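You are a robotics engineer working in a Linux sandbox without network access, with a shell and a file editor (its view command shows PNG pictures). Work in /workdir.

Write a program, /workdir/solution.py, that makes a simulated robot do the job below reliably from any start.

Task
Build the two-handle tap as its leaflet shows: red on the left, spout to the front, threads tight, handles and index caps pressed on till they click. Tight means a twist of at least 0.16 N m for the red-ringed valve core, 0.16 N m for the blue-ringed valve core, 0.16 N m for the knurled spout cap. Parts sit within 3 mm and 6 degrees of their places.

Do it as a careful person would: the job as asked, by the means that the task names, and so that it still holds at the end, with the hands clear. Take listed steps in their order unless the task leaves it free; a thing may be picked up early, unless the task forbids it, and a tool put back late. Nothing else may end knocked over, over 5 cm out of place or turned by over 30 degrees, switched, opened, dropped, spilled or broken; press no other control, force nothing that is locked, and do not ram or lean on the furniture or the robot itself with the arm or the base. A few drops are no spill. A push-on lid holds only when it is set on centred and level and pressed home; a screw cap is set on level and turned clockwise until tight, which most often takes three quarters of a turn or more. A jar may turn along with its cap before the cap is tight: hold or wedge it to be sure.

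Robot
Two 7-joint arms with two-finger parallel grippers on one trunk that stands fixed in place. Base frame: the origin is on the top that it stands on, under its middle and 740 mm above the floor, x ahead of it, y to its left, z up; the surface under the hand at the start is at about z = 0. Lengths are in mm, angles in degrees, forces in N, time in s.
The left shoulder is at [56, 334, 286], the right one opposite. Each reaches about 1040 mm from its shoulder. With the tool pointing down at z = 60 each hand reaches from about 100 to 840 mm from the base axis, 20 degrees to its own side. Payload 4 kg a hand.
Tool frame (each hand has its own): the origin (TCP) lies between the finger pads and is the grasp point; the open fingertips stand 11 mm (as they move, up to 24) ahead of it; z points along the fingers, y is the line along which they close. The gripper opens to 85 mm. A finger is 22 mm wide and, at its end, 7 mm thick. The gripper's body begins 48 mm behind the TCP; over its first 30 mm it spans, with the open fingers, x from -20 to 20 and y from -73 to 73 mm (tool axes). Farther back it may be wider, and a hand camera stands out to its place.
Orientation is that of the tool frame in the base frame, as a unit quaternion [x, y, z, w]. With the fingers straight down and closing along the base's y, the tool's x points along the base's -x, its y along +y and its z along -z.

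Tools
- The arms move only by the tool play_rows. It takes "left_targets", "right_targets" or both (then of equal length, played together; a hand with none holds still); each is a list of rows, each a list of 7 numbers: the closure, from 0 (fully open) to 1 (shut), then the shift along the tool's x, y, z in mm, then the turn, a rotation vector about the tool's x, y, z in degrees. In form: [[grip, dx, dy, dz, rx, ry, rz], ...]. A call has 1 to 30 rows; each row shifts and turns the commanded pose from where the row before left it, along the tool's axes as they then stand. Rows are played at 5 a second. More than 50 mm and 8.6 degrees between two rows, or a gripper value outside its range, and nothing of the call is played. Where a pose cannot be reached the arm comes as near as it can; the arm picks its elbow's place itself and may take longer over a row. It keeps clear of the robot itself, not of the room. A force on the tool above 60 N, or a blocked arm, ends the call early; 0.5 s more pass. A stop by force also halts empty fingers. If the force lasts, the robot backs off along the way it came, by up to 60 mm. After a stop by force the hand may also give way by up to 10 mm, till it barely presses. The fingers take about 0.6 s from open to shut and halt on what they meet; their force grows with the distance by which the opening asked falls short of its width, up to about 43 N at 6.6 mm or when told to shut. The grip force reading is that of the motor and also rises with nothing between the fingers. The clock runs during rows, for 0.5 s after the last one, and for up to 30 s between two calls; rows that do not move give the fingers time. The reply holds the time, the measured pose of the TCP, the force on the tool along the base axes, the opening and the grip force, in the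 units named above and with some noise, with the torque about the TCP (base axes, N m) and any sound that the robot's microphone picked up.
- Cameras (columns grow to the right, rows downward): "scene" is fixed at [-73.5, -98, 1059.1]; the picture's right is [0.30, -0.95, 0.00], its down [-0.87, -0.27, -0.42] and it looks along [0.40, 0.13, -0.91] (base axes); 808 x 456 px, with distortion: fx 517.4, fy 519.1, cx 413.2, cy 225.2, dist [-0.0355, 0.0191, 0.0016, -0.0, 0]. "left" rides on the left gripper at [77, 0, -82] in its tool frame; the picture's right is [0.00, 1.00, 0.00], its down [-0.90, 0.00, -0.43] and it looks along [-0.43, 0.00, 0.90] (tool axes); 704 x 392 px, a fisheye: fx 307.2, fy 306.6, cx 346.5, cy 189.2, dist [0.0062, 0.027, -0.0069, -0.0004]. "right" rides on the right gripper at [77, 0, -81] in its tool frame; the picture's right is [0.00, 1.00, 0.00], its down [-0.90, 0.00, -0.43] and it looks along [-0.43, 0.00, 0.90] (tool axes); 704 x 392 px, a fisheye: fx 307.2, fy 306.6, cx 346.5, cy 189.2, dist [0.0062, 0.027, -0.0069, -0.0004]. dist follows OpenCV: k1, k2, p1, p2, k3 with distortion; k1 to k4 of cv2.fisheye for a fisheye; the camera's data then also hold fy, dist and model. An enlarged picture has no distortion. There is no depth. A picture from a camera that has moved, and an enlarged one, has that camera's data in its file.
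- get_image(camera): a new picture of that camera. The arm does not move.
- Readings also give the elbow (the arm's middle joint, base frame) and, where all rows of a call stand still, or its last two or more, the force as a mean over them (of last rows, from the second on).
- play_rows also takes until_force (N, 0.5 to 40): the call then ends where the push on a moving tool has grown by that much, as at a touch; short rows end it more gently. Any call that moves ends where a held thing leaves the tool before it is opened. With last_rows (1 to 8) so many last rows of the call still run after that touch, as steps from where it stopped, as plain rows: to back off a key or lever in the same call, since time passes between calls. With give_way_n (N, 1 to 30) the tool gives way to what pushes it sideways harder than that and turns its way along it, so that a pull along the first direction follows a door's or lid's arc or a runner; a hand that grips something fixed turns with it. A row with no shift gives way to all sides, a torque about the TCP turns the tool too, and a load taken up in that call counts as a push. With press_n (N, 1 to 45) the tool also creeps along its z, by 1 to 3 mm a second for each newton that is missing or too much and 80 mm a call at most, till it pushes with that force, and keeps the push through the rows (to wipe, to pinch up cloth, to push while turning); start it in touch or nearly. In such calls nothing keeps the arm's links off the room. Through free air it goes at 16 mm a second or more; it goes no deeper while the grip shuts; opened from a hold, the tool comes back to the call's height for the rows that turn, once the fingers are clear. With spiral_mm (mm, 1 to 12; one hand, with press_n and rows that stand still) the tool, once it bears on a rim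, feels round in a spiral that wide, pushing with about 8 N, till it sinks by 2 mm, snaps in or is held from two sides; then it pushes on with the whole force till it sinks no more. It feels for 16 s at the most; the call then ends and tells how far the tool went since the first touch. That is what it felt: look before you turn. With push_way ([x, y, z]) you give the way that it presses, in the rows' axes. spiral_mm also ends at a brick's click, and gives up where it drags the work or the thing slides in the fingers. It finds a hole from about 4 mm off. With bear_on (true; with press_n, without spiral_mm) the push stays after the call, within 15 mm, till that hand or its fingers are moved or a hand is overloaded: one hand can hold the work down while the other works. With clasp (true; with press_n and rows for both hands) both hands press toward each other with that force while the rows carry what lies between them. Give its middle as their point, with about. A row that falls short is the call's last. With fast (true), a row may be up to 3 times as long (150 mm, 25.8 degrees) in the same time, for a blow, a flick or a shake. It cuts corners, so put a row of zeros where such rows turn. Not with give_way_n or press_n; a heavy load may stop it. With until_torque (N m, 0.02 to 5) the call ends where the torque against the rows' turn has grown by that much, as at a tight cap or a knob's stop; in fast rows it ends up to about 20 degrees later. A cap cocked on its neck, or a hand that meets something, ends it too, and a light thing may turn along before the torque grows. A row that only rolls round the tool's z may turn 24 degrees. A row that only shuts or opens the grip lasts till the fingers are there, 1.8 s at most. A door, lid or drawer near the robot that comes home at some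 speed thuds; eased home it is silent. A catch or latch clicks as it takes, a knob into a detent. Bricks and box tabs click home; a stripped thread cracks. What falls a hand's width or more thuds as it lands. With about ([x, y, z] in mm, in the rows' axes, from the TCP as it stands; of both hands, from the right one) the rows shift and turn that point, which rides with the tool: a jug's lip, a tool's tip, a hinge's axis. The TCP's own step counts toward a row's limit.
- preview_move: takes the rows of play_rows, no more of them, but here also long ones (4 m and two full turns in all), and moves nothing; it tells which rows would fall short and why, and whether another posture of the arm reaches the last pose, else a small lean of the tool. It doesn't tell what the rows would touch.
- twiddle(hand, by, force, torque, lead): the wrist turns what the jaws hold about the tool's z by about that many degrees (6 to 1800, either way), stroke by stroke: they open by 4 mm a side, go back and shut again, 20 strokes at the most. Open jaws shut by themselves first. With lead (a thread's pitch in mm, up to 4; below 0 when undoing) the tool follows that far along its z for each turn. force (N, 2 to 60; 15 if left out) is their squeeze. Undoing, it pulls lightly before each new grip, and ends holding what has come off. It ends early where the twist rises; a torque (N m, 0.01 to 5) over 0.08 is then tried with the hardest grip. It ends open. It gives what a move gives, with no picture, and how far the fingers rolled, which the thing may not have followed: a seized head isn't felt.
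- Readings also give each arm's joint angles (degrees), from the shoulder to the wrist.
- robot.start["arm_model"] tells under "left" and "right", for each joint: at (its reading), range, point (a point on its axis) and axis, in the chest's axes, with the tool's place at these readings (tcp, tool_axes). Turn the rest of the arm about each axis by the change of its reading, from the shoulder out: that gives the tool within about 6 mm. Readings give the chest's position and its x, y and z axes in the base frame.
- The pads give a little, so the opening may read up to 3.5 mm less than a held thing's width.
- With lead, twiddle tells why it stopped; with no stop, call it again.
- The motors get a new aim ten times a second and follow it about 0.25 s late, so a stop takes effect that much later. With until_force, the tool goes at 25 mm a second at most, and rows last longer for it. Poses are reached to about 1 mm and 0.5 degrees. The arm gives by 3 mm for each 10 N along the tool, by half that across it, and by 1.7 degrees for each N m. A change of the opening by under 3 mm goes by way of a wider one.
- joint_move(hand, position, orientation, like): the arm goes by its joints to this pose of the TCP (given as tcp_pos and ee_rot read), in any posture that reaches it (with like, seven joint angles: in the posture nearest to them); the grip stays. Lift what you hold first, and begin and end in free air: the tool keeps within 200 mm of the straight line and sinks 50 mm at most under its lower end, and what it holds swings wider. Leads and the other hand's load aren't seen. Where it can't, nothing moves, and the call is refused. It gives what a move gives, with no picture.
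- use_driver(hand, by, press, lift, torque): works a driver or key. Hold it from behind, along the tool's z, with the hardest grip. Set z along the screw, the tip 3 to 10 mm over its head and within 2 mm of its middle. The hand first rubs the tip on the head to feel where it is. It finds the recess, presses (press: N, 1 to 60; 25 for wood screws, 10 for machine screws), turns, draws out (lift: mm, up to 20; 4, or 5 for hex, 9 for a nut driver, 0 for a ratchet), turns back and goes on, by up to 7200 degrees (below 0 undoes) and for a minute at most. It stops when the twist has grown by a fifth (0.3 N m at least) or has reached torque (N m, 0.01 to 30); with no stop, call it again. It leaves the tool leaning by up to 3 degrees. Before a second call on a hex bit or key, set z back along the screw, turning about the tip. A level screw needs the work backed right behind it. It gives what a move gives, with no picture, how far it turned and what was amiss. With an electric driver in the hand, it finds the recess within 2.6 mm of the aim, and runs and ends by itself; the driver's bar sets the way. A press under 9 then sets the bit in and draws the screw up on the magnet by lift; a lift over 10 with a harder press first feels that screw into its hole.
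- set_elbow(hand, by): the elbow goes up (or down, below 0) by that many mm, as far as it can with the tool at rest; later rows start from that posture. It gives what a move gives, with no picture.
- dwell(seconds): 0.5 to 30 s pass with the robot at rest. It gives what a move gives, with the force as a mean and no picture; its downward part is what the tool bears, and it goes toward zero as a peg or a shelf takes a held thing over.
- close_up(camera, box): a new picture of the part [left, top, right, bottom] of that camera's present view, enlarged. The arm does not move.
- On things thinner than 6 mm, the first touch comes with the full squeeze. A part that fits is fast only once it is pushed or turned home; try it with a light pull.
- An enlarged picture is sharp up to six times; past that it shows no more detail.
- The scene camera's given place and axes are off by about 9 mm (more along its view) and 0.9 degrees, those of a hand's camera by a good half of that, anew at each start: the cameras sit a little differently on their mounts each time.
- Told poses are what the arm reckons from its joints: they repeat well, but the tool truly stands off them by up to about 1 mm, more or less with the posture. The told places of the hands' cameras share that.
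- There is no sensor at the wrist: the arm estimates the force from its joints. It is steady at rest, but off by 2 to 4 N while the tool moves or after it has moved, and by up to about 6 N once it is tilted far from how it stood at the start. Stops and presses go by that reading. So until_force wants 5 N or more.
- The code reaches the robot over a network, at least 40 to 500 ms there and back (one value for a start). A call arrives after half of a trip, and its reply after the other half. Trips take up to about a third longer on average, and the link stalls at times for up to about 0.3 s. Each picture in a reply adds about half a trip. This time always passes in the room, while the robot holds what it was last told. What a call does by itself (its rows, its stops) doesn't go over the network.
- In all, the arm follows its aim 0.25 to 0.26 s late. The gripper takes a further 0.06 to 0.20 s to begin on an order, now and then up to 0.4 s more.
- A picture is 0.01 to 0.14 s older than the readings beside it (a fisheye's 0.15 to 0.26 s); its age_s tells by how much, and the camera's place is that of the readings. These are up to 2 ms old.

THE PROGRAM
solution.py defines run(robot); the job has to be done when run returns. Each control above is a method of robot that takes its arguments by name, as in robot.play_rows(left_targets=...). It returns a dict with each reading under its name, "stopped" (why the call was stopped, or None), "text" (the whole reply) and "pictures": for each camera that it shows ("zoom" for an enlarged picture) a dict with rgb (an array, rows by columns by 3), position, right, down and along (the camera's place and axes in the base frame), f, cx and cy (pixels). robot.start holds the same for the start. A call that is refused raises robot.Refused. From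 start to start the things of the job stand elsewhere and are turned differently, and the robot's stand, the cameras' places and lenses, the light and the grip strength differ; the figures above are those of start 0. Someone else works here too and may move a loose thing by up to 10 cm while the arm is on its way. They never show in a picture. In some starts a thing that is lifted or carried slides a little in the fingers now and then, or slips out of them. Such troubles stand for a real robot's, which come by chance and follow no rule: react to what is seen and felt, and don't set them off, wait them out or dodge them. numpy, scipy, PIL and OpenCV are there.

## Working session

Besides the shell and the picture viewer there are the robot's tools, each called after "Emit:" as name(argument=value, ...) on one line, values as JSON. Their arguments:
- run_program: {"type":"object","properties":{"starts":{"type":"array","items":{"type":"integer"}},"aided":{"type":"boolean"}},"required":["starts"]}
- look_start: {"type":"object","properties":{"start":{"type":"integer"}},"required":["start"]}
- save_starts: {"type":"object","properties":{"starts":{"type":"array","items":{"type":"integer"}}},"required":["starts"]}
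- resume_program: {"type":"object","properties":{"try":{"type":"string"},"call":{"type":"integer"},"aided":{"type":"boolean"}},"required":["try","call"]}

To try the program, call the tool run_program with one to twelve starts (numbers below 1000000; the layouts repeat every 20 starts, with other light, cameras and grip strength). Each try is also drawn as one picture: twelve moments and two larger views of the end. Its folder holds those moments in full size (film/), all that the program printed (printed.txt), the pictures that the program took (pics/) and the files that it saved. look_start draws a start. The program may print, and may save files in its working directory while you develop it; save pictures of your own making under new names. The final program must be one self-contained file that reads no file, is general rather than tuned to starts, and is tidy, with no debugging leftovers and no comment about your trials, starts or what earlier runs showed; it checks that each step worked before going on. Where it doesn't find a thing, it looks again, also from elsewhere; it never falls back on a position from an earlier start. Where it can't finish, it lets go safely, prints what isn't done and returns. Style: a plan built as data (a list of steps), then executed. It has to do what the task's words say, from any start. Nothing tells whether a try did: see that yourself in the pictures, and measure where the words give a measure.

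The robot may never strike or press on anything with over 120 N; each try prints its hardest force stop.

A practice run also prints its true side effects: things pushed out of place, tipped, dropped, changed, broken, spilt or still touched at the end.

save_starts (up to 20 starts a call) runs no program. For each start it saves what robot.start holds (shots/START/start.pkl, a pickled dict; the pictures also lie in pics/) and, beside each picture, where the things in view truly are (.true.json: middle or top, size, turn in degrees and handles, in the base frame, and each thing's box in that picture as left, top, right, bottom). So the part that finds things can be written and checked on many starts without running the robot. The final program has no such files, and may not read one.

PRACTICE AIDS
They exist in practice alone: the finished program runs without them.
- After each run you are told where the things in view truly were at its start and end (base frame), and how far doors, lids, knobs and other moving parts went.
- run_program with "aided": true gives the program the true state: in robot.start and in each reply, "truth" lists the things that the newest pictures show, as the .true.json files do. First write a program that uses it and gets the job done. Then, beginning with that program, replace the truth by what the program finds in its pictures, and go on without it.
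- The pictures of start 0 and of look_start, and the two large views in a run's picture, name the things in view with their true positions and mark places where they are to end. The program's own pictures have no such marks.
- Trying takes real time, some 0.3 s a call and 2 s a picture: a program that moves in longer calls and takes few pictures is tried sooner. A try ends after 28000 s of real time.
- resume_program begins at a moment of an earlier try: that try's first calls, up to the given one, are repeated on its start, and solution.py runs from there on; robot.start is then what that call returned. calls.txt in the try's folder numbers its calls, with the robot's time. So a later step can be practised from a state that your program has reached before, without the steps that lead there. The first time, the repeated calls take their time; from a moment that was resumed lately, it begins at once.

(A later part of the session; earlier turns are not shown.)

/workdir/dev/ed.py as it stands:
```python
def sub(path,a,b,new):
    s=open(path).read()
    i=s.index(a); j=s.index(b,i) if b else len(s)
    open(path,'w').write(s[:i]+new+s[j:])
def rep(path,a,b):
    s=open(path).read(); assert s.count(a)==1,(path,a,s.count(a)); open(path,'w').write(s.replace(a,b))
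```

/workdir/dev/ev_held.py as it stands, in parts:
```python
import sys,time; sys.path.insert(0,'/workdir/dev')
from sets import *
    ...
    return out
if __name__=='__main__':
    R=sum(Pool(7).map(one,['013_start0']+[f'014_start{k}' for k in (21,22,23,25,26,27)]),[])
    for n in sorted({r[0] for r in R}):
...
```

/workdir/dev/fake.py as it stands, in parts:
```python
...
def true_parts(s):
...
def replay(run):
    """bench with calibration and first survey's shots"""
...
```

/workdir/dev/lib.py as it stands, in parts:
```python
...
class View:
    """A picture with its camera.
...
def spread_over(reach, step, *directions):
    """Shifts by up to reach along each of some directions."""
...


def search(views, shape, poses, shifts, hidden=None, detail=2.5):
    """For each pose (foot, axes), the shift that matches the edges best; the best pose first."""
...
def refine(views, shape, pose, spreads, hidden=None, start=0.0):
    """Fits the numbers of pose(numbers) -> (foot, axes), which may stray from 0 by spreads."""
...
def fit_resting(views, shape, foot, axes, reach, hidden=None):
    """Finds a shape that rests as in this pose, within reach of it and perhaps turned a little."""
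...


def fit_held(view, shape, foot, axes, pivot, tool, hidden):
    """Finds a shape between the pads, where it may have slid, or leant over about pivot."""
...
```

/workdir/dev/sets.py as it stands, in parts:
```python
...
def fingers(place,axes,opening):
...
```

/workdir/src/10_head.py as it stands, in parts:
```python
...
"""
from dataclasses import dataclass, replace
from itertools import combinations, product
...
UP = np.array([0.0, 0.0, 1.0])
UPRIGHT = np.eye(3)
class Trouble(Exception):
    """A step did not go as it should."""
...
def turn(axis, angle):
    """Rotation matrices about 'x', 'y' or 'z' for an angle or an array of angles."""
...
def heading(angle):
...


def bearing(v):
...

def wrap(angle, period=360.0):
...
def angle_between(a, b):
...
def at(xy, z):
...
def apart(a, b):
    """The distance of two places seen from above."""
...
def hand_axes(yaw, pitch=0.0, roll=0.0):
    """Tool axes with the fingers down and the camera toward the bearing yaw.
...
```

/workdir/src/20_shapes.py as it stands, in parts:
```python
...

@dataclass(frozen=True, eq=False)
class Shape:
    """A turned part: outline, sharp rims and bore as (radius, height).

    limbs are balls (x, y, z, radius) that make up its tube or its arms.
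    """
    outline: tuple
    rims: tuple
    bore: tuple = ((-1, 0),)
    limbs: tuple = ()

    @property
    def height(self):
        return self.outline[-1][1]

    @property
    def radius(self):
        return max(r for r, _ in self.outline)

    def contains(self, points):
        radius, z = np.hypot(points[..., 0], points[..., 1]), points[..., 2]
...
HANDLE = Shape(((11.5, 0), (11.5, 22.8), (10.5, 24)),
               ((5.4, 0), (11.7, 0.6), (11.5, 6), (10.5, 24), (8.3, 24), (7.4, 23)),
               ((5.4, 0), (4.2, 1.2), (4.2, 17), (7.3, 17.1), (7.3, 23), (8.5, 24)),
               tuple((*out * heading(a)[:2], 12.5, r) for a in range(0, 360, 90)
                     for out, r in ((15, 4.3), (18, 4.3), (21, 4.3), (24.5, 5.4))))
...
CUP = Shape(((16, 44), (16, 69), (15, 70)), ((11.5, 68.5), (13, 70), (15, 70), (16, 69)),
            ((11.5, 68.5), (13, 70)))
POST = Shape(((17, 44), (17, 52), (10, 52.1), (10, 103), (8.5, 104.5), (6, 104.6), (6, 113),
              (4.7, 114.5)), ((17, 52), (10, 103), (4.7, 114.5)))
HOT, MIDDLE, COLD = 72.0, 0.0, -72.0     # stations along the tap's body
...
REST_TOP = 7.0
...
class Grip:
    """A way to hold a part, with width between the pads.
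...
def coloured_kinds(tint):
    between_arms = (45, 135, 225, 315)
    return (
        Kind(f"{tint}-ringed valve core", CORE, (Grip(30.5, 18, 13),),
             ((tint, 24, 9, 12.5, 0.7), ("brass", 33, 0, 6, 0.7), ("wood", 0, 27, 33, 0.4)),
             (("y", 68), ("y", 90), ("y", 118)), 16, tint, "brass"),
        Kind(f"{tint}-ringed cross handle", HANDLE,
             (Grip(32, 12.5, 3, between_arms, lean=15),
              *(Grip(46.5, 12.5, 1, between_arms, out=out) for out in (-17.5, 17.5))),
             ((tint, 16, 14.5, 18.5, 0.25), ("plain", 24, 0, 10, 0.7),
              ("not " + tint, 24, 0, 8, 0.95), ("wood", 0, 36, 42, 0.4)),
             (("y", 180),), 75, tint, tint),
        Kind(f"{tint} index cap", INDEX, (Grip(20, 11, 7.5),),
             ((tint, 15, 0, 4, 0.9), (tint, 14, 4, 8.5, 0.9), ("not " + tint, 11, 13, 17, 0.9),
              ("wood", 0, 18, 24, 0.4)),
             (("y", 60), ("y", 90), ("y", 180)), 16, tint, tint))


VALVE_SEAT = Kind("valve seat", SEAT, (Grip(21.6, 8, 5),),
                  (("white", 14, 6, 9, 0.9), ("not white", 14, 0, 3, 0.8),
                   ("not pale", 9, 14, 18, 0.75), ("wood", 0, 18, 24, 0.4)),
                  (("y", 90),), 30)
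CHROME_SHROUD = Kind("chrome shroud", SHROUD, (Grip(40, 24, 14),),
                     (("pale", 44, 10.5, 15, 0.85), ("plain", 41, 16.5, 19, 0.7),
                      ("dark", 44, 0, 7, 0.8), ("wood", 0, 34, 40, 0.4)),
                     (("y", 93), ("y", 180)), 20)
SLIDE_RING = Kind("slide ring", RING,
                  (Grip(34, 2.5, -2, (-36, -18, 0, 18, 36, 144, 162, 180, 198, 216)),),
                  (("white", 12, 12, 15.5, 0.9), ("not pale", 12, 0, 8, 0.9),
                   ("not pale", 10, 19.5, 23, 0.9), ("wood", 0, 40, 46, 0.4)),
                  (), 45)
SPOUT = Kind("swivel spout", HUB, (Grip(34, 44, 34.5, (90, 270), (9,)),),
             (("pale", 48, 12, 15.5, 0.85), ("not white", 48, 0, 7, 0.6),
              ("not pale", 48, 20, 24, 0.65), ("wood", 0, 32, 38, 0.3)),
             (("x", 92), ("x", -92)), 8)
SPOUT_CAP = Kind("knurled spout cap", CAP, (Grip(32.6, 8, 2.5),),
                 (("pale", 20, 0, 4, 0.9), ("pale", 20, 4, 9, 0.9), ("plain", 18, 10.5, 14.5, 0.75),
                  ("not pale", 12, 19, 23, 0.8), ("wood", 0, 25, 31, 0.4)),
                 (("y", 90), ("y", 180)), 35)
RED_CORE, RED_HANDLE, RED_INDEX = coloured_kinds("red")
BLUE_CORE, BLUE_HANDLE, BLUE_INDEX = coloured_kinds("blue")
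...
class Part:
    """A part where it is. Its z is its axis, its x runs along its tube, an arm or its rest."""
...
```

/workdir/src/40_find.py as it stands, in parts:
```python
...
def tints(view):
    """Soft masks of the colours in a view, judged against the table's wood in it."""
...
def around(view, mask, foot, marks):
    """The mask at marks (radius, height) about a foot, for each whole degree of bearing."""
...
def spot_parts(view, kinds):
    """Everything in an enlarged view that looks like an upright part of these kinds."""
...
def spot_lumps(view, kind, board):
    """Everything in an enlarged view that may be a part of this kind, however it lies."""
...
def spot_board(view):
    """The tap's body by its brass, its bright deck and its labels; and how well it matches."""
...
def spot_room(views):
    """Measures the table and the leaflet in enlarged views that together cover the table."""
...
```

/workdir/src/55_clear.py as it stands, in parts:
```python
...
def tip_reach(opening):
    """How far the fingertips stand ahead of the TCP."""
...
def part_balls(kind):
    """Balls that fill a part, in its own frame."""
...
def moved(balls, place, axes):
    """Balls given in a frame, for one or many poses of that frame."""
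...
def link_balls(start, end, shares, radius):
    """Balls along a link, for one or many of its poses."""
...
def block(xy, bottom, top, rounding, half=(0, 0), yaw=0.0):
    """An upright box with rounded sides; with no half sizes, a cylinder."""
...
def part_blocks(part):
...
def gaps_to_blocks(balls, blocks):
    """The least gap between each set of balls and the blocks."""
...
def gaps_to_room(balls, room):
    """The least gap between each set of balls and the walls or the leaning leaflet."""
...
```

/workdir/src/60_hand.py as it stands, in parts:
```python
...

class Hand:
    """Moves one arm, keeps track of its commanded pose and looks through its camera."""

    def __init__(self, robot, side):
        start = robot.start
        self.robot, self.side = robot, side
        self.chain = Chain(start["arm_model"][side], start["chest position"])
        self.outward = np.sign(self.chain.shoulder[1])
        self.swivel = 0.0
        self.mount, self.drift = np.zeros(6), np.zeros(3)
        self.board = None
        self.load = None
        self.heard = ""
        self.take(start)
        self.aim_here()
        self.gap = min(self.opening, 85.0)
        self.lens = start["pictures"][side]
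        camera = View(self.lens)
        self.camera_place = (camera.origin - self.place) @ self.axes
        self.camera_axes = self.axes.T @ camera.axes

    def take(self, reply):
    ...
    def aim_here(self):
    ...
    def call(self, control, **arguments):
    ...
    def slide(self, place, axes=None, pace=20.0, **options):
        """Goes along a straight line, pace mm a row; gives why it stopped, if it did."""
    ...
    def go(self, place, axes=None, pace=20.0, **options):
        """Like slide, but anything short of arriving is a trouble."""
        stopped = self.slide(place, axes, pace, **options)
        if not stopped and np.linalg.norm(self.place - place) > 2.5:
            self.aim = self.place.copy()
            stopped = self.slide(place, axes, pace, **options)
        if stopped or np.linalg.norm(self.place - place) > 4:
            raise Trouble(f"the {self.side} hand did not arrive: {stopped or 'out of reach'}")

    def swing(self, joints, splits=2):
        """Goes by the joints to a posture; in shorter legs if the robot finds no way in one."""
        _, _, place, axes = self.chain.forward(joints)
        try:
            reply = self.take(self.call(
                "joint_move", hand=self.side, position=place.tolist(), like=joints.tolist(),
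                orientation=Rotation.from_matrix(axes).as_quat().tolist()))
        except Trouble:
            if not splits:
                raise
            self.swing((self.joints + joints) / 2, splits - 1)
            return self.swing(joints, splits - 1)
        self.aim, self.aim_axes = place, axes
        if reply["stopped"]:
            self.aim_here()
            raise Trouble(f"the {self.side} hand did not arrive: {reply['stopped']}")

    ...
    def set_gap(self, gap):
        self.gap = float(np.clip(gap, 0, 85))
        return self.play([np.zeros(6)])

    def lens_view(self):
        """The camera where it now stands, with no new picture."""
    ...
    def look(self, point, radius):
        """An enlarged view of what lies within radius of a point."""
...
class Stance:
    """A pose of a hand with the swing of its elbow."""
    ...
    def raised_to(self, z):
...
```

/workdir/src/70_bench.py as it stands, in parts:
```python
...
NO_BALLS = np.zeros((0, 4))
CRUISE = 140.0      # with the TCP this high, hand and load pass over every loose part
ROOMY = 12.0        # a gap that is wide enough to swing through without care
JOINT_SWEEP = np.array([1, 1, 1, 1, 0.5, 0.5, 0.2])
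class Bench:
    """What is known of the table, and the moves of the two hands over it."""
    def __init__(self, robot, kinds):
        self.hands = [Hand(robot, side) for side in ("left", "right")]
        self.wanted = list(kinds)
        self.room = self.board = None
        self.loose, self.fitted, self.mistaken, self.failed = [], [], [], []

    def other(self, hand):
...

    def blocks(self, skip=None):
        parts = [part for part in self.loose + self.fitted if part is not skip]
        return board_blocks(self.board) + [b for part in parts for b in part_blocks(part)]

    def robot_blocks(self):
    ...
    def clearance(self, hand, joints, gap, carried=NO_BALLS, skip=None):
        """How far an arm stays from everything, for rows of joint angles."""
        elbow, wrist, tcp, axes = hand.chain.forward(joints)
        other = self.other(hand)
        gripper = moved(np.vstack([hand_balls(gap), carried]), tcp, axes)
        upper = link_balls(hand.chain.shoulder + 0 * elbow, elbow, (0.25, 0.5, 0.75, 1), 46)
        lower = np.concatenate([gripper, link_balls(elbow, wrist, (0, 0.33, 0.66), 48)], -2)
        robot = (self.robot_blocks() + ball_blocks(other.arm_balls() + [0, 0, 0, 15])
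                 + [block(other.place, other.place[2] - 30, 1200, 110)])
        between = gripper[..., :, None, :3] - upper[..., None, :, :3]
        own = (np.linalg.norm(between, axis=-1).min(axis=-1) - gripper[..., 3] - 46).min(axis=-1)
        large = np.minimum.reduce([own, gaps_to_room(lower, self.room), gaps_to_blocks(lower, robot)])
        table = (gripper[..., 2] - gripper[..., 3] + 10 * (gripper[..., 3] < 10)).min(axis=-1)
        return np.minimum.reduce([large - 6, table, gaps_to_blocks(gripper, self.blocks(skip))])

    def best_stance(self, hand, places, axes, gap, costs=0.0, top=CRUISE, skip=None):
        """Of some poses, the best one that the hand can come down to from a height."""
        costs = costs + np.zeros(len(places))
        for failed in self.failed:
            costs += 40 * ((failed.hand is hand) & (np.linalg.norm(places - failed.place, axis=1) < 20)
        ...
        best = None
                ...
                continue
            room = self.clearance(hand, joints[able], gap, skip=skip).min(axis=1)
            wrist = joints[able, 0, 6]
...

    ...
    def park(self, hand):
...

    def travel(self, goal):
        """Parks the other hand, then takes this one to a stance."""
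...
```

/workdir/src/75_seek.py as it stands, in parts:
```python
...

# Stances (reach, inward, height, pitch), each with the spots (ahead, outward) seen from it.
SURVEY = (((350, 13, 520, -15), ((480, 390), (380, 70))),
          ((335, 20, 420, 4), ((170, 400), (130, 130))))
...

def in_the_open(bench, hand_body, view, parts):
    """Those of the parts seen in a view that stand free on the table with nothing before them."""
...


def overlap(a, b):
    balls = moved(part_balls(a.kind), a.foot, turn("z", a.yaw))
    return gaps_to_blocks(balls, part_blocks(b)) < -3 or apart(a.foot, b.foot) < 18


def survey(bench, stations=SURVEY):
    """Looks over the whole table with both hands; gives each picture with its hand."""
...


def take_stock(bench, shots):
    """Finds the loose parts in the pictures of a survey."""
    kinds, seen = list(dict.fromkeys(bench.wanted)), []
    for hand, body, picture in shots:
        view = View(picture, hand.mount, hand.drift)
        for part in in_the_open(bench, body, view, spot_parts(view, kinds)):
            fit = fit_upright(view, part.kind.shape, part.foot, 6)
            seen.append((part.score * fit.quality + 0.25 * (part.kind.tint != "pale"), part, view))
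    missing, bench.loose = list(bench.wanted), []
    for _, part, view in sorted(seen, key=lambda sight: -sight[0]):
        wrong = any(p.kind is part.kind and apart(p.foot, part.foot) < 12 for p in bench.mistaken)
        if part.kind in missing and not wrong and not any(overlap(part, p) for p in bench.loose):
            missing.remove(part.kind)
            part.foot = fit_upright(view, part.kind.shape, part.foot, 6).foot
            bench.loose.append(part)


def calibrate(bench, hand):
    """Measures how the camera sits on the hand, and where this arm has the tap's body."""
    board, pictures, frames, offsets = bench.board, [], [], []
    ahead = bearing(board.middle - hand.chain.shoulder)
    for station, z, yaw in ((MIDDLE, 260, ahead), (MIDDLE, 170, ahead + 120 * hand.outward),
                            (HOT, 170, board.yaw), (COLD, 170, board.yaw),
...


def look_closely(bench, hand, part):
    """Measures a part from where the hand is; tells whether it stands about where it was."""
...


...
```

```bash
cd /workdir
python - <<'E'
import sys; sys.path.insert(0,'dev')
from ed import *
rep('src/20_shapes.py','Grip(20, 11, 7.5)','Grip(20, 12, 7.5)')
# ---- hand
rep('src/60_hand.py','''        self.gap = min(self.opening, 85.0)
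''','''        self.gap = min(self.opening, 85.0)
        self.clear_height = self.place[2]
''')
sub('src/60_hand.py','        stopped = self.slide(place, axes, pace, **options)\n        if not stopped and','    def swing','''        stopped = self.slide(place, axes, pace, **options)
        if not stopped and np.linalg.norm(self.place - place) > 2.5:
            self.aim = self.place.copy()
            stopped = self.slide(place, axes, pace, **options)
        if np.linalg.norm(self.place - place) > (2 if stopped else 4):
            raise Trouble(f"the {self.side} hand did not arrive: {stopped or 'out of reach'}")

    def lift(self, **options):
        """Goes straight back up to the height at which the hand came."""
        if self.place[2] < self.clear_height - 5:
            self.go(at(self.aim, self.clear_height), **options)

''')
rep('src/60_hand.py','''        self.aim, self.aim_axes = place, axes
        if reply["stopped"]:''','''        self.aim, self.aim_axes, self.clear_height = place, axes, self.place[2]
        if reply["stopped"]:''')
rep('src/60_hand.py','''        return self.play([np.zeros(6)])

''','''        self.play([STILL])

    def let_go(self):
        self.load = None
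        self.set_gap(self.opening + 10 * (self.gap < self.opening - 3))

    def hides(self, points):
        """Which points lie within the fingers."""
        x, y, z = np.moveaxis((points - self.place) @ self.axes, -1, 0)
        return (abs(x) < 12) & (abs(abs(y) - self.opening / 2 - 7) < 8) & (z < tip_reach(self.opening) + 1)

    def held_part(self):
        """The held part where it now is."""
        return Part(self.load.kind, self.place + self.axes @ self.load.foot, self.axes @ self.load.axes)

''')
rep('src/60_hand.py','''class Hand:
''','''STILL = np.zeros(6)


class Hand:
''')
sub('src/60_hand.py','@dataclass\nclass Load',None,'''@dataclass
class Load:
    """A held part: its foot, its axes and the point that the pads pinch, in the tool's frame."""
    kind: Kind
    grip: Grip
    foot: np.ndarray
    axes: np.ndarray
    pinched: np.ndarray

    def balls(self):
        return moved(part_balls(self.kind), self.foot, self.axes)

    @property
    def ready(self):
        """Whether it can be fitted as it is held."""
        return (self.grip is self.kind.grips[0] and abs(self.foot[0]) < 6
                and angle_between(self.axes[:, 2], -UP) < 6)


''')
# ---- bench
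rep('src/70_bench.py','''        self.loose, self.fitted, self.mistaken, self.failed = [], [], [], []
''','''        self.loose, self.fitted, self.rests = [], [], []
        self.mistaken, self.failed = [], []
        self.tries = 0
''')
rep('src/70_bench.py','''    def blocks(self, skip=None):''','''    def lacks(self, kind):
        return self.wanted.count(kind) > sum(part.kind is kind for part in self.loose)

    def blocks(self, skip=None):''')
rep('src/70_bench.py','''        table = (gripper[..., 2] - gripper[..., 3] + 10 * (gripper[..., 3] < 10)).min(axis=-1)
''','''        bare = gripper[..., :gripper.shape[-2] - len(carried), :]
        table = (bare[..., 2] - bare[..., 3] + 10 * (bare[..., 3] < 10)).min(axis=-1)
''')
rep('src/70_bench.py','top=CRUISE, skip=None):','top=CRUISE, carried=NO_BALLS, skip=None):')
rep('src/70_bench.py','gap, skip=skip).min(axis=1)','gap, carried, skip).min(axis=1)')
rep('src/70_bench.py','''ROOMY = 12.0 ''','''HOVER = 190.0       # and this high, the hand passes over the tap
ROOMY = 12.0 ''')
# ---- seek
sub('src/75_seek.py','# Stances (reach','def in_the_open','''# Two sets of stances (reach, inward, height, pitch), with the spots (ahead, outward) seen from each.
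SURVEYS = ((((350, 13, 520, -15), ((480, 390), (380, 70))),
            ((335, 20, 420, 4), ((170, 400), (130, 130)))),
           (((400, 30, 430, -12), ((500, 260), (330, -60))),
            ((300, 2, 400, 0), ((250, 430), (120, 200)))))


''')
sub('src/75_seek.py','def overlap','def survey','''def overlap(a, b):
    balls = moved(part_balls(a.kind), a.foot, a.axes)
    return gaps_to_blocks(balls, part_blocks(b)) < -3 or apart(a.middle, b.middle) < 18


''')
rep('src/75_seek.py','def survey(bench, stations=SURVEY):','def survey(bench, stations):')
sub('src/75_seek.py','def take_stock','def calibrate','''def take_stock(bench, shots):
    """Finds the upright loose parts in the pictures of a survey."""
    kinds = list(dict.fromkeys(bench.wanted))
    seen = [replace(part, score=0.7 * part.score) for part in bench.loose]
    for hand, body, picture in shots:
        view = View(picture, hand.mount, hand.drift)
        for part in in_the_open(bench, body, view, spot_parts(view, kinds)):
            fit = fit_resting([view], part.kind.shape, part.foot, part.axes, 6)
            score = part.score * fit.quality + 0.25 * (part.kind.tint != "pale")
            seen.append(Part(part.kind, fit.foot, fit.axes, score))
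    bench.loose = []
    for part in sorted(seen, key=lambda part: -part.score):
        wrong = any(p.kind is part.kind and apart(p.foot, part.foot) < 12 for p in bench.mistaken)
        if bench.lacks(part.kind) and not wrong and not any(overlap(part, p) for p in bench.loose):
            bench.loose.append(part)


''')
sub('src/75_seek.py','def look_closely',None,'''def get_ready(bench):
    """Finds the table, the tap's body and the parts, and measures both hands' cameras."""
    shots = [shot for stations in SURVEYS[:1 + bench.tries] for shot in survey(bench, stations)]
    views = [View(picture) for *_, picture in shots]
    score, board = max(map(spot_board, views), key=lambda found: found[0])
    if score < 0.05:
        raise Trouble("the tap's body was not found")
    bench.board, bench.room = board, spot_room(views)
    for hand in bench.hands:
        calibrate(bench, hand)
    take_stock(bench, shots)


def go_to_see(bench, hand, part, yaw):
    """Takes a hand to where its camera looks down on a part, at about this yaw if it can."""
    yaws = yaw + np.arange(-180, 180, 20)
    top = part.middle + UP * part.kind.shape.height / 2
    for back, z in ((0, CRUISE), (0, 200), (60, 240), (120, 280), (170, 330), (220, 380), (-80, 200)):
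        places, axes = at(top, z) + back * heading(yaws), hand_axes(yaws)
        sight = link_balls(top + 0 * places, places + axes @ hand.camera_place,
                           np.linspace(0.1, 1, 30), 12)
        hidden = gaps_to_blocks(sight, bench.robot_blocks() + bench.blocks(part)) < 0
        stance = bench.best_stance(hand, places, axes, 85, 0.05 * abs(yaws - yaw) + 50 * hidden)
        if stance:
            return bench.travel(stance)
    raise Trouble(f"the {hand.side} hand cannot get a view of the {part.kind.name}")


def has_its_tint(view, part):
    """Whether the top of an upright part has the colour of its kind."""
    tint, z, inner, outer, enough = part.kind.bands[0]
    marks = [(r, min(z, part.kind.shape.height)) for r in np.linspace(inner, outer, 4)]
    return around(view, tints(view)[tint], part.foot, marks).mean() > 0.4 * enough


def look_closely(bench, hand, part):
    """Measures a loose part anew from where the hand is; it is forgotten if it is not there."""
    kind = part.kind
    extent = 45 * (kind is SPOUT)
    view = hand.look(part.middle + extent * part.axes[:, 0], 65 + extent)
    guesses = [part] + [p for p in spot_parts(view, [kind] * int(part.upright))
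                        if apart(p.foot, part.foot) < 30]
    fit = max((fit_resting([view], kind.shape, p.foot, p.axes, 7, hand.hides) for p in guesses),
              key=lambda fit: fit.quality)
    if fit.quality < 0.45 or part.upright and not has_its_tint(view, Part(kind, fit.foot, fit.axes)):
        bench.loose.remove(part)
        bench.mistaken.append(part)
        raise Trouble(f"the {kind.name} is not where it was")
    part.foot, part.axes = fit.foot, fit.axes


def fit_fallen(views, kind, place):
    """The best fit of a part that stands or lies in any way near a place."""
    shape, fits = kind.shape, []
    for axis, tilt in (("y", 0), *kind.falls):
        alike = 1 if tilt % 180 == 0 and not shape.limbs else 90 if shape is HANDLE else 360
        turned = turn("z", np.arange(0, alike, 5)) @ turn(axis, tilt)
        poses = [(at(place - axes[:, 2] * shape.height / 2, place[2] + shape.depth(axes)), axes)
                 for axes in turned]
        for pose in search(views, shape, poses, spread_over(24, 1.0, *UPRIGHT[:2]), detail=1.5)[:3]:
            fits.append(fit_resting(views, shape, *pose, 2))
    return max(fits, key=lambda fit: fit.quality)


def seek_fallen(bench, kind, shots):
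    """Looks from several sides at the likeliest lumps of a survey, till one is the missing part."""
    lumps, visited = [], []
    for hand, body, picture in shots:
        view = View(picture, hand.mount, hand.drift)
        lumps += in_the_open(bench, body, view, spot_lumps(view, kind, bench.board))
    known = [b for part in bench.loose for b in part_blocks(part)]
    for lump in sorted(lumps, key=lambda lump: -lump.score):
        if (len(visited) == 5 or any(apart(lump.foot, place) < 20 for place in visited)
                or gaps_to_blocks(np.array([[*lump.foot + 12 * UP, 4]]), known) < 0):
            continue
        visited.append(lump.foot)
        hand = min(bench.hands, key=lambda h: abs(apart(h.chain.shoulder, lump.foot) - 450))
        views = []
        for side in (-100, 0, 100):
            go_to_see(bench, hand, lump, bearing(lump.foot - hand.chain.shoulder) + side)
            views.append(hand.look(lump.foot + 12 * UP, 65 + 45 * (kind is SPOUT)))
        fit = fit_fallen(views, kind, lump.foot)
        part = Part(kind, fit.foot, fit.axes, fit.quality)
        if fit.quality > 0.5 and not any(overlap(part, p) for p in bench.loose):
            return bench.loose.append(part)


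def seek(bench, kind):
    """Surveys the table again, from two sets of places, while a part of this kind is missing."""
    for stations in SURVEYS:
        if bench.lacks(kind):
            for hand in sorted(bench.hands, key=lambda hand: hand.place[2]):
                bench.park(hand)
            shots = survey(bench, stations)
            take_stock(bench, shots)
            if bench.lacks(kind):
                seek_fallen(bench, kind, shots)


''')
open('src/80_pick.py','w').write('''# ---------------------------------------------------------------- picking up and setting down

PAD_HALF_WIDTH = 11.0
PITCHES = (0, 15, -15, 25, -25, 35, -35, 44, -44, -52, -60)
LEAST_PITCH, MOST_PITCH = -58, 42     # how far the hand can well lean just over the table


@dataclass
class Grasp:
    """A stance at a part, the opening to come down with, and how the part will then be held."""
    stance: Stance
    gap: float
    load: Load


def pinches(part):
    """Each grip of a part as it lies, with the hand's yaws and the points between the pads."""
    for grip in part.kind.grips:
        turns = np.array(grip.turns, float)
        across = heading(turns - 90) @ part.axes.T
        points = part.foot + (grip.out * heading(turns) + grip.height * UP) @ part.axes.T
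        level = abs(across[:, 2]) < 0.15
        yield grip, bearing(across[level]) + 90, points[level]
    if 45 < part.tilt < 135:
        length = part.kind.shape.height
        yield (Grip(length, length / 2, 0, spares=(22,), lean=0),
               bearing(part.axes[:, 2]) + np.array([-90, 90]), [part.middle] * 2)


def righting_pitch(axis):
    """The hand's pitch at which an axis, given in the tool's frame, points up."""
    return np.degrees(np.arctan2(-axis[0], -axis[2]))


def place_on_pad(limits):
    """How far across and up the pad to pinch a point so that the pad's corners stay clear.

    Each limit is a pitch of the hand with how far the corners may then reach below the point.
    """
    across, depth = np.arange(-7.0, 8.0), 14.0
    for pitch, room in limits:
        cos, sin, _ = heading(pitch)
        depth = np.minimum(depth, (room - PAD_HALF_WIDTH * abs(sin) + across * sin) / cos)
    best = (np.minimum(depth, PAD_HALF_WIDTH - abs(across)).clip(max=5) - abs(across) / 100).argmax()
    return across[best], depth[best]


def grasp_pose(part, ground, grip, point, yaw, pitch):
    """The TCP's place and axes for a pinch, what speaks against it, and the load that it gives."""
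    axes = hand_axes(yaw, pitch)
    needed = righting_pitch(part.axes[:, 2] @ axes) if grip in part.kind.grips else 270
    later = np.clip(needed, LEAST_PITCH, MOST_PITCH)
    tips = grip.tips if abs(needed) < 5 or part.kind.shape.limbs else -2
    across, depth = place_on_pad([(pitch, point[2] - ground - 1),
                                  (later * bool(grip.lean), grip.height - tips)])
    pinched = np.array([across, 0, tip_reach(grip.width) - depth])
    place = point - axes @ pinched
    cost = 2 * abs(needed - later) + 1000 * (depth < 1.4)
    return place, axes, cost, Load(part.kind, grip, (part.foot - place) @ axes, axes.T @ part.axes, pinched)


def choose_grasp(bench, part, hands, top=CRUISE):
    """The best grasp of a part: one to fit it with, or else one to stand it up with elsewhere."""
    best, ground = None, bench.board.ground(part.middle)
    for pitch, (grip, yaws, points) in product(PITCHES, pinches(part)):
        if abs(pitch) > grip.lean or not len(yaws):
            continue
        places, axes, costs, loads = map(np.array, zip(*(
            grasp_pose(part, ground, grip, point, yaw, pitch) for point, yaw in zip(points, yaws))))
        for spare, hand in product(grip.spares, hands):
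            tolls = (costs + 25 * bool(pitch or grip.out) + 0.5 * abs(pitch) + abs(grip.out) - spare
                     + max(apart(part.foot, hand.chain.shoulder) - 450, 0) / 30
                     + 2 * (hand.place[2] > bench.other(hand).place[2]))
            if best and best.stance.cost <= tolls.min() + 1:
                continue
            stance = bench.best_stance(hand, places, axes, grip.width + spare, tolls, top, skip=part)
            if stance and stance.cost < (best.stance.cost if best else 900):
                chosen = np.abs(axes - stance.axes).sum(axis=(1, 2)).argmin()
                best = Grasp(stance, grip.width + spare, loads[chosen])
    if not best:
        raise Trouble(f"there is no room to grip the {part.kind.name}")
    return best


def check_hold(hand, load):
    if not -6 < hand.opening - load.grip.width < 4:
        raise Trouble(f"the {load.kind.name} is not rightly between the fingers")


def come_down(bench, stance, place):
    """Lowers an empty hand, stopping at a touch; a stance that is blocked is shunned later."""
    try:
        stance.hand.go(place, pace=5, until_force=9)
    except Trouble:
        bench.failed.append(stance)
        raise


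def close_on(hand, part, load):
    """Shuts the fingers on a part."""
    hand.set_gap(0)
    check_hold(hand, load)
    foot = (part.foot - hand.place) @ hand.axes
    hand.load = replace(load, foot=np.array([foot[0], load.foot[1], foot[2]]))


def pick(bench, part):
    """Grips a loose part and lifts it; gives the hand that has it."""
    top = HOVER if bench.board.ground(part.middle) else CRUISE
    stance = choose_grasp(bench, part, bench.hands, top).stance
    hand = stance.hand
    go_to_see(bench, hand, part, bearing(stance.axes[:, 0]))
    look_closely(bench, hand, part)
    grasp, foot = choose_grasp(bench, part, [hand], top), part.foot
    hand.set_gap(grasp.gap)
    bench.travel(grasp.stance.raised_to(top))
    come_down(bench, grasp.stance, grasp.stance.place + (part.kind.shape.height / 2 + 18) * UP)
    look_closely(bench, hand, part)
    if np.linalg.norm(part.foot - foot) > 5:
        raise Trouble(f"the {part.kind.name} has moved")
    come_down(bench, grasp.stance, grasp.stance.place + part.foot - foot)
    close_on(hand, part, grasp.load)
    bench.loose.remove(part)
    if part.foot[2] == REST_TOP:
        bench.rests.append(block(part.foot, 0, REST_TOP, 36))
    hand.lift()
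    check_hold(hand, hand.load)
    return hand


def measure_load(hand):
    """Looks how the held part now sits between the fingers."""
    load = hand.load
    view = hand.look(hand.held_part().middle, 38)
    part = hand.held_part()
    fit = fit_held(view, load.kind.shape, part.foot, part.axes, hand.place + hand.axes @ load.pinched,
                   hand.axes, hand.hides)
    if fit.quality > 0.45:
        load.foot, load.axes = (fit.foot - hand.place) @ hand.axes, hand.axes.T @ fit.axes


def free_spots(bench, hand):
    """Some roomy places on the table within a hand's easy reach, each with its cost."""
    spots = spread_over(400, 20, *UPRIGHT[:2]) + at(bench.board.middle, 0)
    balls = moved(np.array([[0, 0, 10, 60]]), spots, UPRIGHT)
    room = np.minimum.reduce([
        gaps_to_blocks(balls, bench.blocks() + bench.robot_blocks() + bench.rests),
        gaps_to_room(balls, bench.room), (spots[:, :2] - bench.room.low).min(axis=1) - 120])
    stretch = abs(np.linalg.norm(spots - at(hand.chain.shoulder, 0), axis=1) - 430)
    costs = np.maximum(stretch - 110, 0) - room + np.linalg.norm(spots - hand.place, axis=1) / 50
    for _ in range(10):
        yield spots[costs.argmin()], costs.min()
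        costs[np.linalg.norm(spots - spots[costs.argmin()], axis=1) < 50] = np.inf


def set_down(bench, hand):
    """Sets the held part on a free spot, as nearly upright as the hand can; gives the part."""
    measure_load(hand)
    load, kind = hand.load, hand.load.kind
    needed = righting_pitch(load.axes[:, 2])
    falls = [abs(tilt) for _, tilt in kind.falls]
    pitches = [needed - np.sign(needed) * min(left, abs(needed))
               for left in (*np.linspace(0, kind.steady, 5), *falls, 180)]
    options = []
    for pitch, (spot, cost) in product({p for p in pitches if abs(p) < 70}, free_spots(bench, hand)):
        for axes in hand_axes(np.arange(0, 360, 20), pitch):
            lie = axes @ load.axes
            tilt = angle_between(lie[:, 2], UP)
            stays = tilt < kind.steady + 1 or any(abs(tilt - fall) < 4 for fall in falls)
            options.append((spot + kind.shape.depth(lie) * UP - axes @ load.foot, axes,
                            cost + 3 * tilt + 0.2 * abs(pitch) + 600 * (not stays)))
    places, axes, costs = map(np.array, zip(*options))
    stance = bench.best_stance(hand, places, axes, hand.opening + 10, costs, carried=load.balls())
    if not stance:
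        raise Trouble(f"there is no room to set down the {kind.name}")
    bench.travel(stance.raised_to(CRUISE))
    for force in (7, 11):
        if hand.place[2] > stance.place[2] + 4:
            hand.slide(stance.place - 0.5 * UP, pace=4, until_force=force)
    part = hand.held_part()
    if part.tilt < kind.steady + 3:
        part.axes = turn("z", part.yaw)
    part.foot = at(part.foot, kind.shape.depth(part.axes))
    bench.loose.append(part)
    hand.let_go()
    hand.lift(pace=10)
    hand.set_gap(85)
    return part


def fetch(bench, part):
    """Picks up a part as it is held for fitting, standing it up elsewhere first if need be."""
    for _ in range(4):
        hand = pick(bench, part)
        if hand.load.ready:
            return hand
        part = set_down(bench, hand)
    raise Trouble(f"the {part.kind.name} does not stand so that it can be gripped")


def free_hands(bench):
    """Brings both hands up, open and empty; what they hold is set on the table."""
    for hand in bench.hands:
        if hand.load and hand.opening > 3:
            try:
                hand.lift(until_force=20)
            except Trouble:
                hand.let_go()
            else:
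                set_down(bench, hand)
        if hand.gap < hand.opening - 3:
            hand.let_go()
        hand.load = None
        hand.lift()
        if hand.gap < 84:
            hand.set_gap(85)


''')
open('src/85_fit.py','w').write('''# ---------------------------------------------------------------- fitting the parts

TORQUE = 0.4            # N m; well over the 0.16 that counts as tight, as the reading is rough
THREAD_PITCH = 1.5
SLACK = 2.5             # how far from the right height a part still counts as being there


@dataclass(frozen=True)
class Fitting:
    """How a part goes onto the tap.

    Its foot enters at one height, is lowered to rest and ends at home, fastened if it has to be.
    yaws are the ways in which it may be turned from the body's back.
    """
    kind: Kind
    station: float
    entry: float
    rest: float
    home: float
    fasten: object = None
    yaws: tuple = tuple(range(0, 360, 15))


def fit_on_station(view, board, fitting, others, hides):
    """The best fit of a fitting's part anywhere along its station's axis."""
    shape = fitting.kind.shape
    solids = [(CUP, board.place(HOT), UPRIGHT), (CUP, board.place(COLD), UPRIGHT),
              (POST, board.place(MIDDLE), UPRIGHT)] + [(p.kind.shape, p.foot, p.axes) for p in others]

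    def hidden(points):
        return np.any([hides(points)] + [s.contains((points - foot) @ axes) for s, foot, axes in solids], 0)

    play = spread_over(1, 0.5, *UPRIGHT[:2])
    foot, axes = search([view], shape, [
        (board.place(fitting.station, z), turn("z", board.yaw + fitting.yaws[0]))
        for z in np.arange(fitting.home, fitting.entry + 2, 1.5)], play, hidden)[0]
    if shape.limbs:
        turned = turn("z", np.arange(0, 360 / len(fitting.yaws), 2)) @ axes
        foot, axes = search([view], shape, [(foot, a) for a in turned], play, hides, 1.5)[0]
    return refine([view], shape, lambda n: (board.place(fitting.station, foot[2]) + n[:3], turn("z", n[3]) @ axes),
                  (0.1, 0.1, 5, 5), hidden)


def see_on_station(bench, hand, fitting):
    """The part of a fitting as it sits on its station, if the hand's camera sees it there."""
    kind = fitting.kind
    view = hand.look(hand.board.place(fitting.station, fitting.home + kind.shape.height), 100)
    others = [part for part in bench.fitted if part.kind is not kind]
    fit = fit_on_station(view, hand.board, fitting, others, hand.hides)
    part = Part(kind, fit.foot, fit.axes, fit.quality)
    return part if fit.quality > 0.45 and has_its_tint(view, part) else None


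def inspect(bench, fitting):
    """Goes over a station, each try from another side; gives the hand and the part seen there."""
    hand = min(bench.hands, key=lambda hand: hand.place[2])
    yaw = hand.board.yaw + (0, 70, -70)[bench.tries % 3]
    bench.travel(Stance(hand, hand.board.place(fitting.station, HOVER + 20), hand_axes(yaw)))
    return hand, see_on_station(bench, hand, fitting)


def offer(bench, hand, fitting):
    """Brings the held part level and centred to just over its station."""
    def poses(z, yaws):
        axes = turn("z", yaws) @ hand.load.axes.T
        return hand.board.place(fitting.station, z) - axes @ hand.load.foot, axes

    load = hand.load
    top = max(HOVER, fitting.entry + 30 + load.foot[2])
    stance = bench.best_stance(hand, *poses(fitting.rest + 6, hand.board.yaw + np.array(fitting.yaws)),
                               load.grip.width + 10, top=top)
    if not stance:
        raise Trouble(f"the {hand.side} hand cannot bring the {load.kind.name} to its place")
    bench.travel(stance.raised_to(top))
    check_hold(hand, load)
    measure_load(hand)
    if not load.ready:
        raise Trouble(f"the {load.kind.name} has shifted between the fingers")
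    hand.go(*poses(fitting.entry + 4, bearing(stance.axes @ load.axes[:, 0])), pace=5, until_force=9)


def lower(hand, fitting):
    """Lowers the held part till it rests, feeling for the way if it catches on a rim."""
    for feeling in (False, True):
        if feeling:
            hand.play([STILL] * 3, press_n=10, spiral_mm=4)
        hand.slide(hand.aim - (hand.held_part().foot[2] - fitting.rest + 3) * UP, pace=3, until_force=8)
        check_hold(hand, hand.load)
        if hand.held_part().foot[2] < fitting.rest + SLACK:
            return
    raise Trouble(f"the {fitting.kind.name} does not go onto its place")


def twiddle(hand, by):
    """Turns a threaded part; gives how far the fingers rolled and whether it became tight."""
    reply = hand.take(hand.call("twiddle", hand=hand.side, by=by, force=25, torque=TORQUE,
                                lead=float(np.sign(by)) * THREAD_PITCH))
    hand.aim_here()
    hand.gap = hand.opening
    rolled = re.search(r"fingers rolled: (-?[\\d.]+)", reply["text"])
    slipped = re.search(r"strokes slip, at about ([\\d.]+) N m", reply["text"])
    tight = "rose to the torque asked" in reply["text"] or bool(slipped and float(slipped[1]) > 0.28)
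    return abs(float(rolled[1])) if rolled else 0.0, tight


def screw_tight(hand, fitting):
    """Screws the held part down till it is tight, and tries it once more with a new grip."""
    grip, start = hand.load.grip, min(hand.held_part().foot[2], fitting.rest)
    place = hand.board.place(fitting.station, start + grip.tips + tip_reach(grip.width))
    if np.linalg.norm(hand.place - place) > 1.5 or angle_between(hand.axes[:, 2], -UP) > 1.5:
        hand.let_go()
        hand.go(place, hand_axes(bearing(hand.axes[:, 0])), pace=3)
    hand.load = None
    for _ in range(5):
        if twiddle(hand, 1500)[1]:
            hand.go(hand.aim + 1.5 * UP)
            if twiddle(hand, 90)[1]:
                return
    raise Trouble(f"the {fitting.kind.name} does not become tight")


def press_home(hand, fitting):
    """Presses the held part on till it clicks; with no click, it has to stand a light pull."""
    for force in (25, 40):
        hand.play([STILL] * 8, press_n=force)
        if re.search(r"heard:.*(snap|click)", hand.heard):
            return
    hand.slide(hand.aim + UP, pace=1)
    if not hand.slide(hand.aim + 6 * UP, pace=1, until_force=6):
        raise Trouble(f"the {fitting.kind.name} does not click home")
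    hand.play([STILL] * 8, press_n=30)


def fit_part(bench, fitting):
    """Puts one part on the tap, or finishes one that is there already, and checks it."""
    kind = fitting.kind
    hand, part = inspect(bench, fitting) if bench.lacks(kind) and bench.tries else (None, None)
    if not part:
        seek(bench, kind)
        choice = [part for part in bench.loose if part.kind is kind]
        if not choice:
            raise Trouble(f"the {kind.name} is nowhere to be seen")
        station = bench.board.place(fitting.station)
        hand = fetch(bench, min(choice, key=lambda part: apart(part.foot, station)))
        offer(bench, hand, fitting)
    elif fitting.fasten or part.foot[2] > fitting.home + SLACK:
        grasp = choose_grasp(bench, replace(part, foot=part.foot + 2 * UP), [hand], HOVER)
        hand.set_gap(grasp.gap)
        bench.travel(grasp.stance.raised_to(HOVER + 20))
        come_down(bench, grasp.stance, grasp.stance.place - 2 * UP)
        close_on(hand, part, grasp.load)
    if hand.load:
        hand.heard = ""
        lower(hand, fitting)
        if fitting.fasten:
            fitting.fasten(hand, fitting)
        hand.let_go()
        hand.lift()
        hand.set_gap(85)
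        part = see_on_station(bench, hand, fitting)
    if not part or part.foot[2] > fitting.home + SLACK:
        raise Trouble(f"the {kind.name} is not seen in its place")
    bench.fitted.append(part)
    bench.wanted.remove(kind)


def centre_spout(bench, fitting):
    """Checks that the spout points to the front, and brings it there between the fingers if not."""
    for _ in range(8):
        hand, spout = inspect(bench, fitting)
        if not spout:
            raise Trouble("the spout is not seen on its post")
        bench.fitted = [part for part in bench.fitted if part.kind is not SPOUT] + [spout]
        off = wrap(hand.board.yaw + fitting.yaws[0] - spout.yaw)
        if abs(off) < 2:
            return
        yaw = spout.yaw + np.clip(off, -12, 12)
        arch = spout.foot + 90 * heading(yaw) + 84 * UP
        stance = bench.best_stance(hand, np.array([arch, arch]), hand_axes(yaw + np.array([0, 180])),
                                   85, top=HOVER, skip=spout)
        if not stance:
            raise Trouble("there is no room to turn the spout")
        bench.travel(stance.raised_to(HOVER))
        come_down(bench, stance, stance.place)
        for gap in (55, 45, 35, 25, 15, 40):
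            hand.set_gap(gap)
        free_hands(bench)
    raise Trouble("the spout does not stay to the front")


''')
open('src/90_plan.py','w').write('''# ---------------------------------------------------------------- the plan

TRIES = 9
SQUARE = (0, 90, 180, 270)
SPOUT_TO_FRONT = Fitting(SPOUT, MIDDLE, 114.5, 57, 57, yaws=(180,))

PLAN = [
    ("find the tap's body and its parts", get_ready),
    ("put a seat into the left cup", fit_part, Fitting(VALVE_SEAT, HOT, 70, 65, 44)),
    ("put a seat into the right cup", fit_part, Fitting(VALVE_SEAT, COLD, 70, 65, 44)),
    ("screw in the red core", fit_part, Fitting(RED_CORE, HOT, 70, 62.7, 58, screw_tight)),
    ("screw in the blue core", fit_part, Fitting(BLUE_CORE, COLD, 70, 62.7, 58, screw_tight)),
    ("put on the left shroud", fit_part, Fitting(CHROME_SHROUD, HOT, 105, 44, 44)),
    ("put on the right shroud", fit_part, Fitting(CHROME_SHROUD, COLD, 105, 44, 44)),
    ("put on the slide ring", fit_part, Fitting(SLIDE_RING, MIDDLE, 114.5, 58, 52)),
    ("put on the spout", fit_part, SPOUT_TO_FRONT),
    ("turn the spout to the front", centre_spout, SPOUT_TO_FRONT),
    ("screw on the spout cap", fit_part, Fitting(SPOUT_CAP, MIDDLE, 114.5, 110.7, 105, screw_tight)),
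    ("press on the red handle", fit_part, Fitting(RED_HANDLE, HOT, 105, 92, 90, press_home, SQUARE)),
    ("press on the blue handle", fit_part, Fitting(BLUE_HANDLE, COLD, 105, 92, 90, press_home, SQUARE)),
    ("press in the red index cap", fit_part, Fitting(RED_INDEX, HOT, 115, 109.3, 108, press_home)),
    ("press in the blue index cap", fit_part, Fitting(BLUE_INDEX, COLD, 115, 109.3, 108, press_home)),
    ("see that the spout is still to the front", centre_spout, SPOUT_TO_FRONT),
]


def carry_out(bench, title, action, *arguments):
    """Tries a step till it has worked; tells whether it has."""
    for bench.tries in range(TRIES):
        try:
            free_hands(bench)
            action(bench, *arguments)
            return True
        except Trouble as trouble:
            print(f"Trouble while trying to {title}: {trouble}")
    return False


def withdraw(bench):
    for hand in sorted(bench.hands, key=lambda hand: hand.place[2]):
        bench.park(hand)


def run(robot):
    bench = Bench(robot, [step[2].kind for step in PLAN if step[1] is fit_part])
    left = list(PLAN)
    while left and carry_out(bench, *left[0]):
        left.pop(0)
    if bench.room:
        carry_out(bench, "take the hands away", withdraw)
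    print("Not done: " + "; ".join(step[0] for step in left) if left else "The tap is built.")
''')
rep('src/10_head.py','from dataclasses','import re\nfrom dataclasses')
rep('src/90_plan.py','''def withdraw(bench):
    for hand in sorted(bench.hands, key=lambda hand: hand.place[2]):
        bench.park(hand)


''','')
rep('src/90_plan.py','"take the hands away", withdraw','"take the hands away", Bench.park_both')
rep('src/75_seek.py','''            for hand in sorted(bench.hands, key=lambda hand: hand.place[2]):
                bench.park(hand)
''','''            bench.park_both()
''')
rep('src/70_bench.py','''    def travel(self, goal):''','''    def park_both(self):
        for hand in sorted(self.hands, key=lambda hand: hand.place[2]):
            self.park(hand)

    def travel(self, goal):''')
rep('src/75_seek.py','''    board, pictures, frames, offsets = bench.board, [], [], []
''','''    board, pictures, frames, offsets = bench.board, [], [], []
    hand.mount, hand.drift = np.zeros(6), np.zeros(3)
''')
E
dev/build.sh lib
cat > dev/ev_stock.py <<'E'
import sys,time; sys.path.insert(0,'/workdir/dev')
from sets import *
from multiprocessing import Pool
def one(run):
    b,shots,s=replay(run);T=true_parts(s)
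    sc=max(spot_board(View(p))[0] for *_,p in shots)
    take_stock(b,shots)
    out=[]
    for k,f,a in T:
        c=[p for p in b.loose if p.kind is k and apart(p.foot,f)<12]
        out.append((k.name,c[0].score if c else -1,apart(c[0].foot,f) if c else 0,abs(wrap(c[0].yaw-bearing(a[:,0]),90 if k.shape is HANDLE else 360 if k is SPOUT else 180 if k is SLIDE_RING else 1e-3)) if c else 0))
    good=list(b.loose);b.wanted=b.wanted*2;b.loose=[];take_stock(b,shots)
    false=[(p.kind.name.split()[-1],np.round(p.foot[:2]).astype(int).tolist(),round(float(p.score),2)) for p in b.loose if not any(k is p.kind and apart(p.foot,f)<12 for k,f,a in T)]
    return run,sc,out,false
if __name__=='__main__':
    runs=sys.argv[1:] or ['013_start0']+[f'014_start{k}' for k in (21,22,23,25,26,27)]
    for run,sc,out,false in Pool(2).map(one,runs):
        print(run,'board %.2f'%sc,' '.join('%.2f'%o[1] for o in sorted(out)),'d %.1f yaw %.1f'%(max(o[2] for o in out),max(o[3] for o in out)),false)
    print([o[0] for o in sorted(out)])
E
OMP_NUM_THREADS=1 python dev/ev_stock.py
```

```text
013_start0 board 0.75 1.09 0.72 1.04 0.50 0.76 0.73 0.95 0.72 0.93 1.00 0.74 0.76 0.87 d 1.7 yaw 0.4 [('cap', [-2, -282], 0.15), ('spout', [517, 31], 0.14), ('shroud', [445, 171], 0.12), ('shroud', [713, 513], 0.07), ('seat', [-34, -127], 0.06), ('seat', [121, -214], 0.05)]
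014_start21 board 0.74 0.85 0.59 0.81 0.36 0.81 0.78 0.99 0.80 1.05 1.00 0.57 0.64 0.68 d 3.1 yaw 0.5 [('ring', [369, 397], 0.36), ('cap', [-41, -119], 0.17), ('seat', [462, -213], 0.13), ('shroud', [351, 205], 0.12), ('seat', [462, -155], 0.11), ('shroud', [115, -301], 0.09), ('shroud', [42, -40], 0.09), ('spout', [522, 98], 0.08)]
014_start22 board 0.54 0.97 0.83 1.00 0.74 0.75 0.71 1.11 0.84 1.03 0.97 0.71 0.70 0.72 d 1.8 yaw 4.0 [('cap', [-46, 148], 0.23), ('ring', [59, 37], 0.23), ('shroud', [425, 68], 0.13), ('shroud', [119, -313], 0.11), ('spout', [544, 17], 0.1), ('seat', [125, -35], 0.07), ('seat', [-52, 276], 0.06)]
014_start23 board 0.57 1.11 0.82 1.00 0.36 0.69 0.76 0.92 0.72 1.00 0.96 0.66 0.67 0.85 d 1.7 yaw 4.5 [('cap', [-146, -9], 0.16), ('seat', [360, -352], 0.14), ('shroud', [268, 188], 0.13), ('spout', [270, 90], 0.1), ('shroud', [621, 466], 0.07), ('seat', [151, 57], 0.07)]
014_start25 board 0.50 0.97 0.84 0.69 0.73 0.73 0.70 0.98 0.82 0.97 1.00 0.78 0.72 0.85 d 2.0 yaw 3.0 [('seat', [385, -276], 0.14), ('spout', [490, 203], 0.12), ('cap', [-97, -238], 0.11), ('shroud', [121, -309], 0.1), ('shroud', [666, 559], 0.1), ('seat', [108, -233], 0.07)]
014_start26 board 0.65 1.04 0.70 1.08 0.58 0.62 0.76 1.01 0.77 0.96 1.00 0.64 0.72 0.73 d 2.3 yaw 0.8 [('shroud', [422, 118], 0.15), ('seat', [452, -233], 0.14), ('spout', [528, -36], 0.12), ('cap', [-49, -292], 0.1), ('shroud', [714, 468], 0.06), ('seat', [210, 33], 0.03)]
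014_start27 board 0.55 1.06 0.78 1.05 0.39 0.68 0.81 1.21 0.85 1.04 0.95 0.65 0.78 0.82 d 1.3 yaw 4.2 [('shroud', [533, -43], 0.24), ('cap', [-44, -452], 0.18), ('shroud', [120, -313], 0.18), ('spout', [538, 19], 0.12), ('seat', [502, -421], 0.11), ('seat', [199, -17], 0.05)]
['blue index cap', 'blue-ringed cross handle', 'blue-ringed valve core', 'chrome shroud', 'chrome shroud', 'knurled spout cap', 'red index cap', 'red-ringed cross handle', 'red-ringed valve core', 'slide ring', 'swivel spout', 'valve seat', 'valve seat']
```

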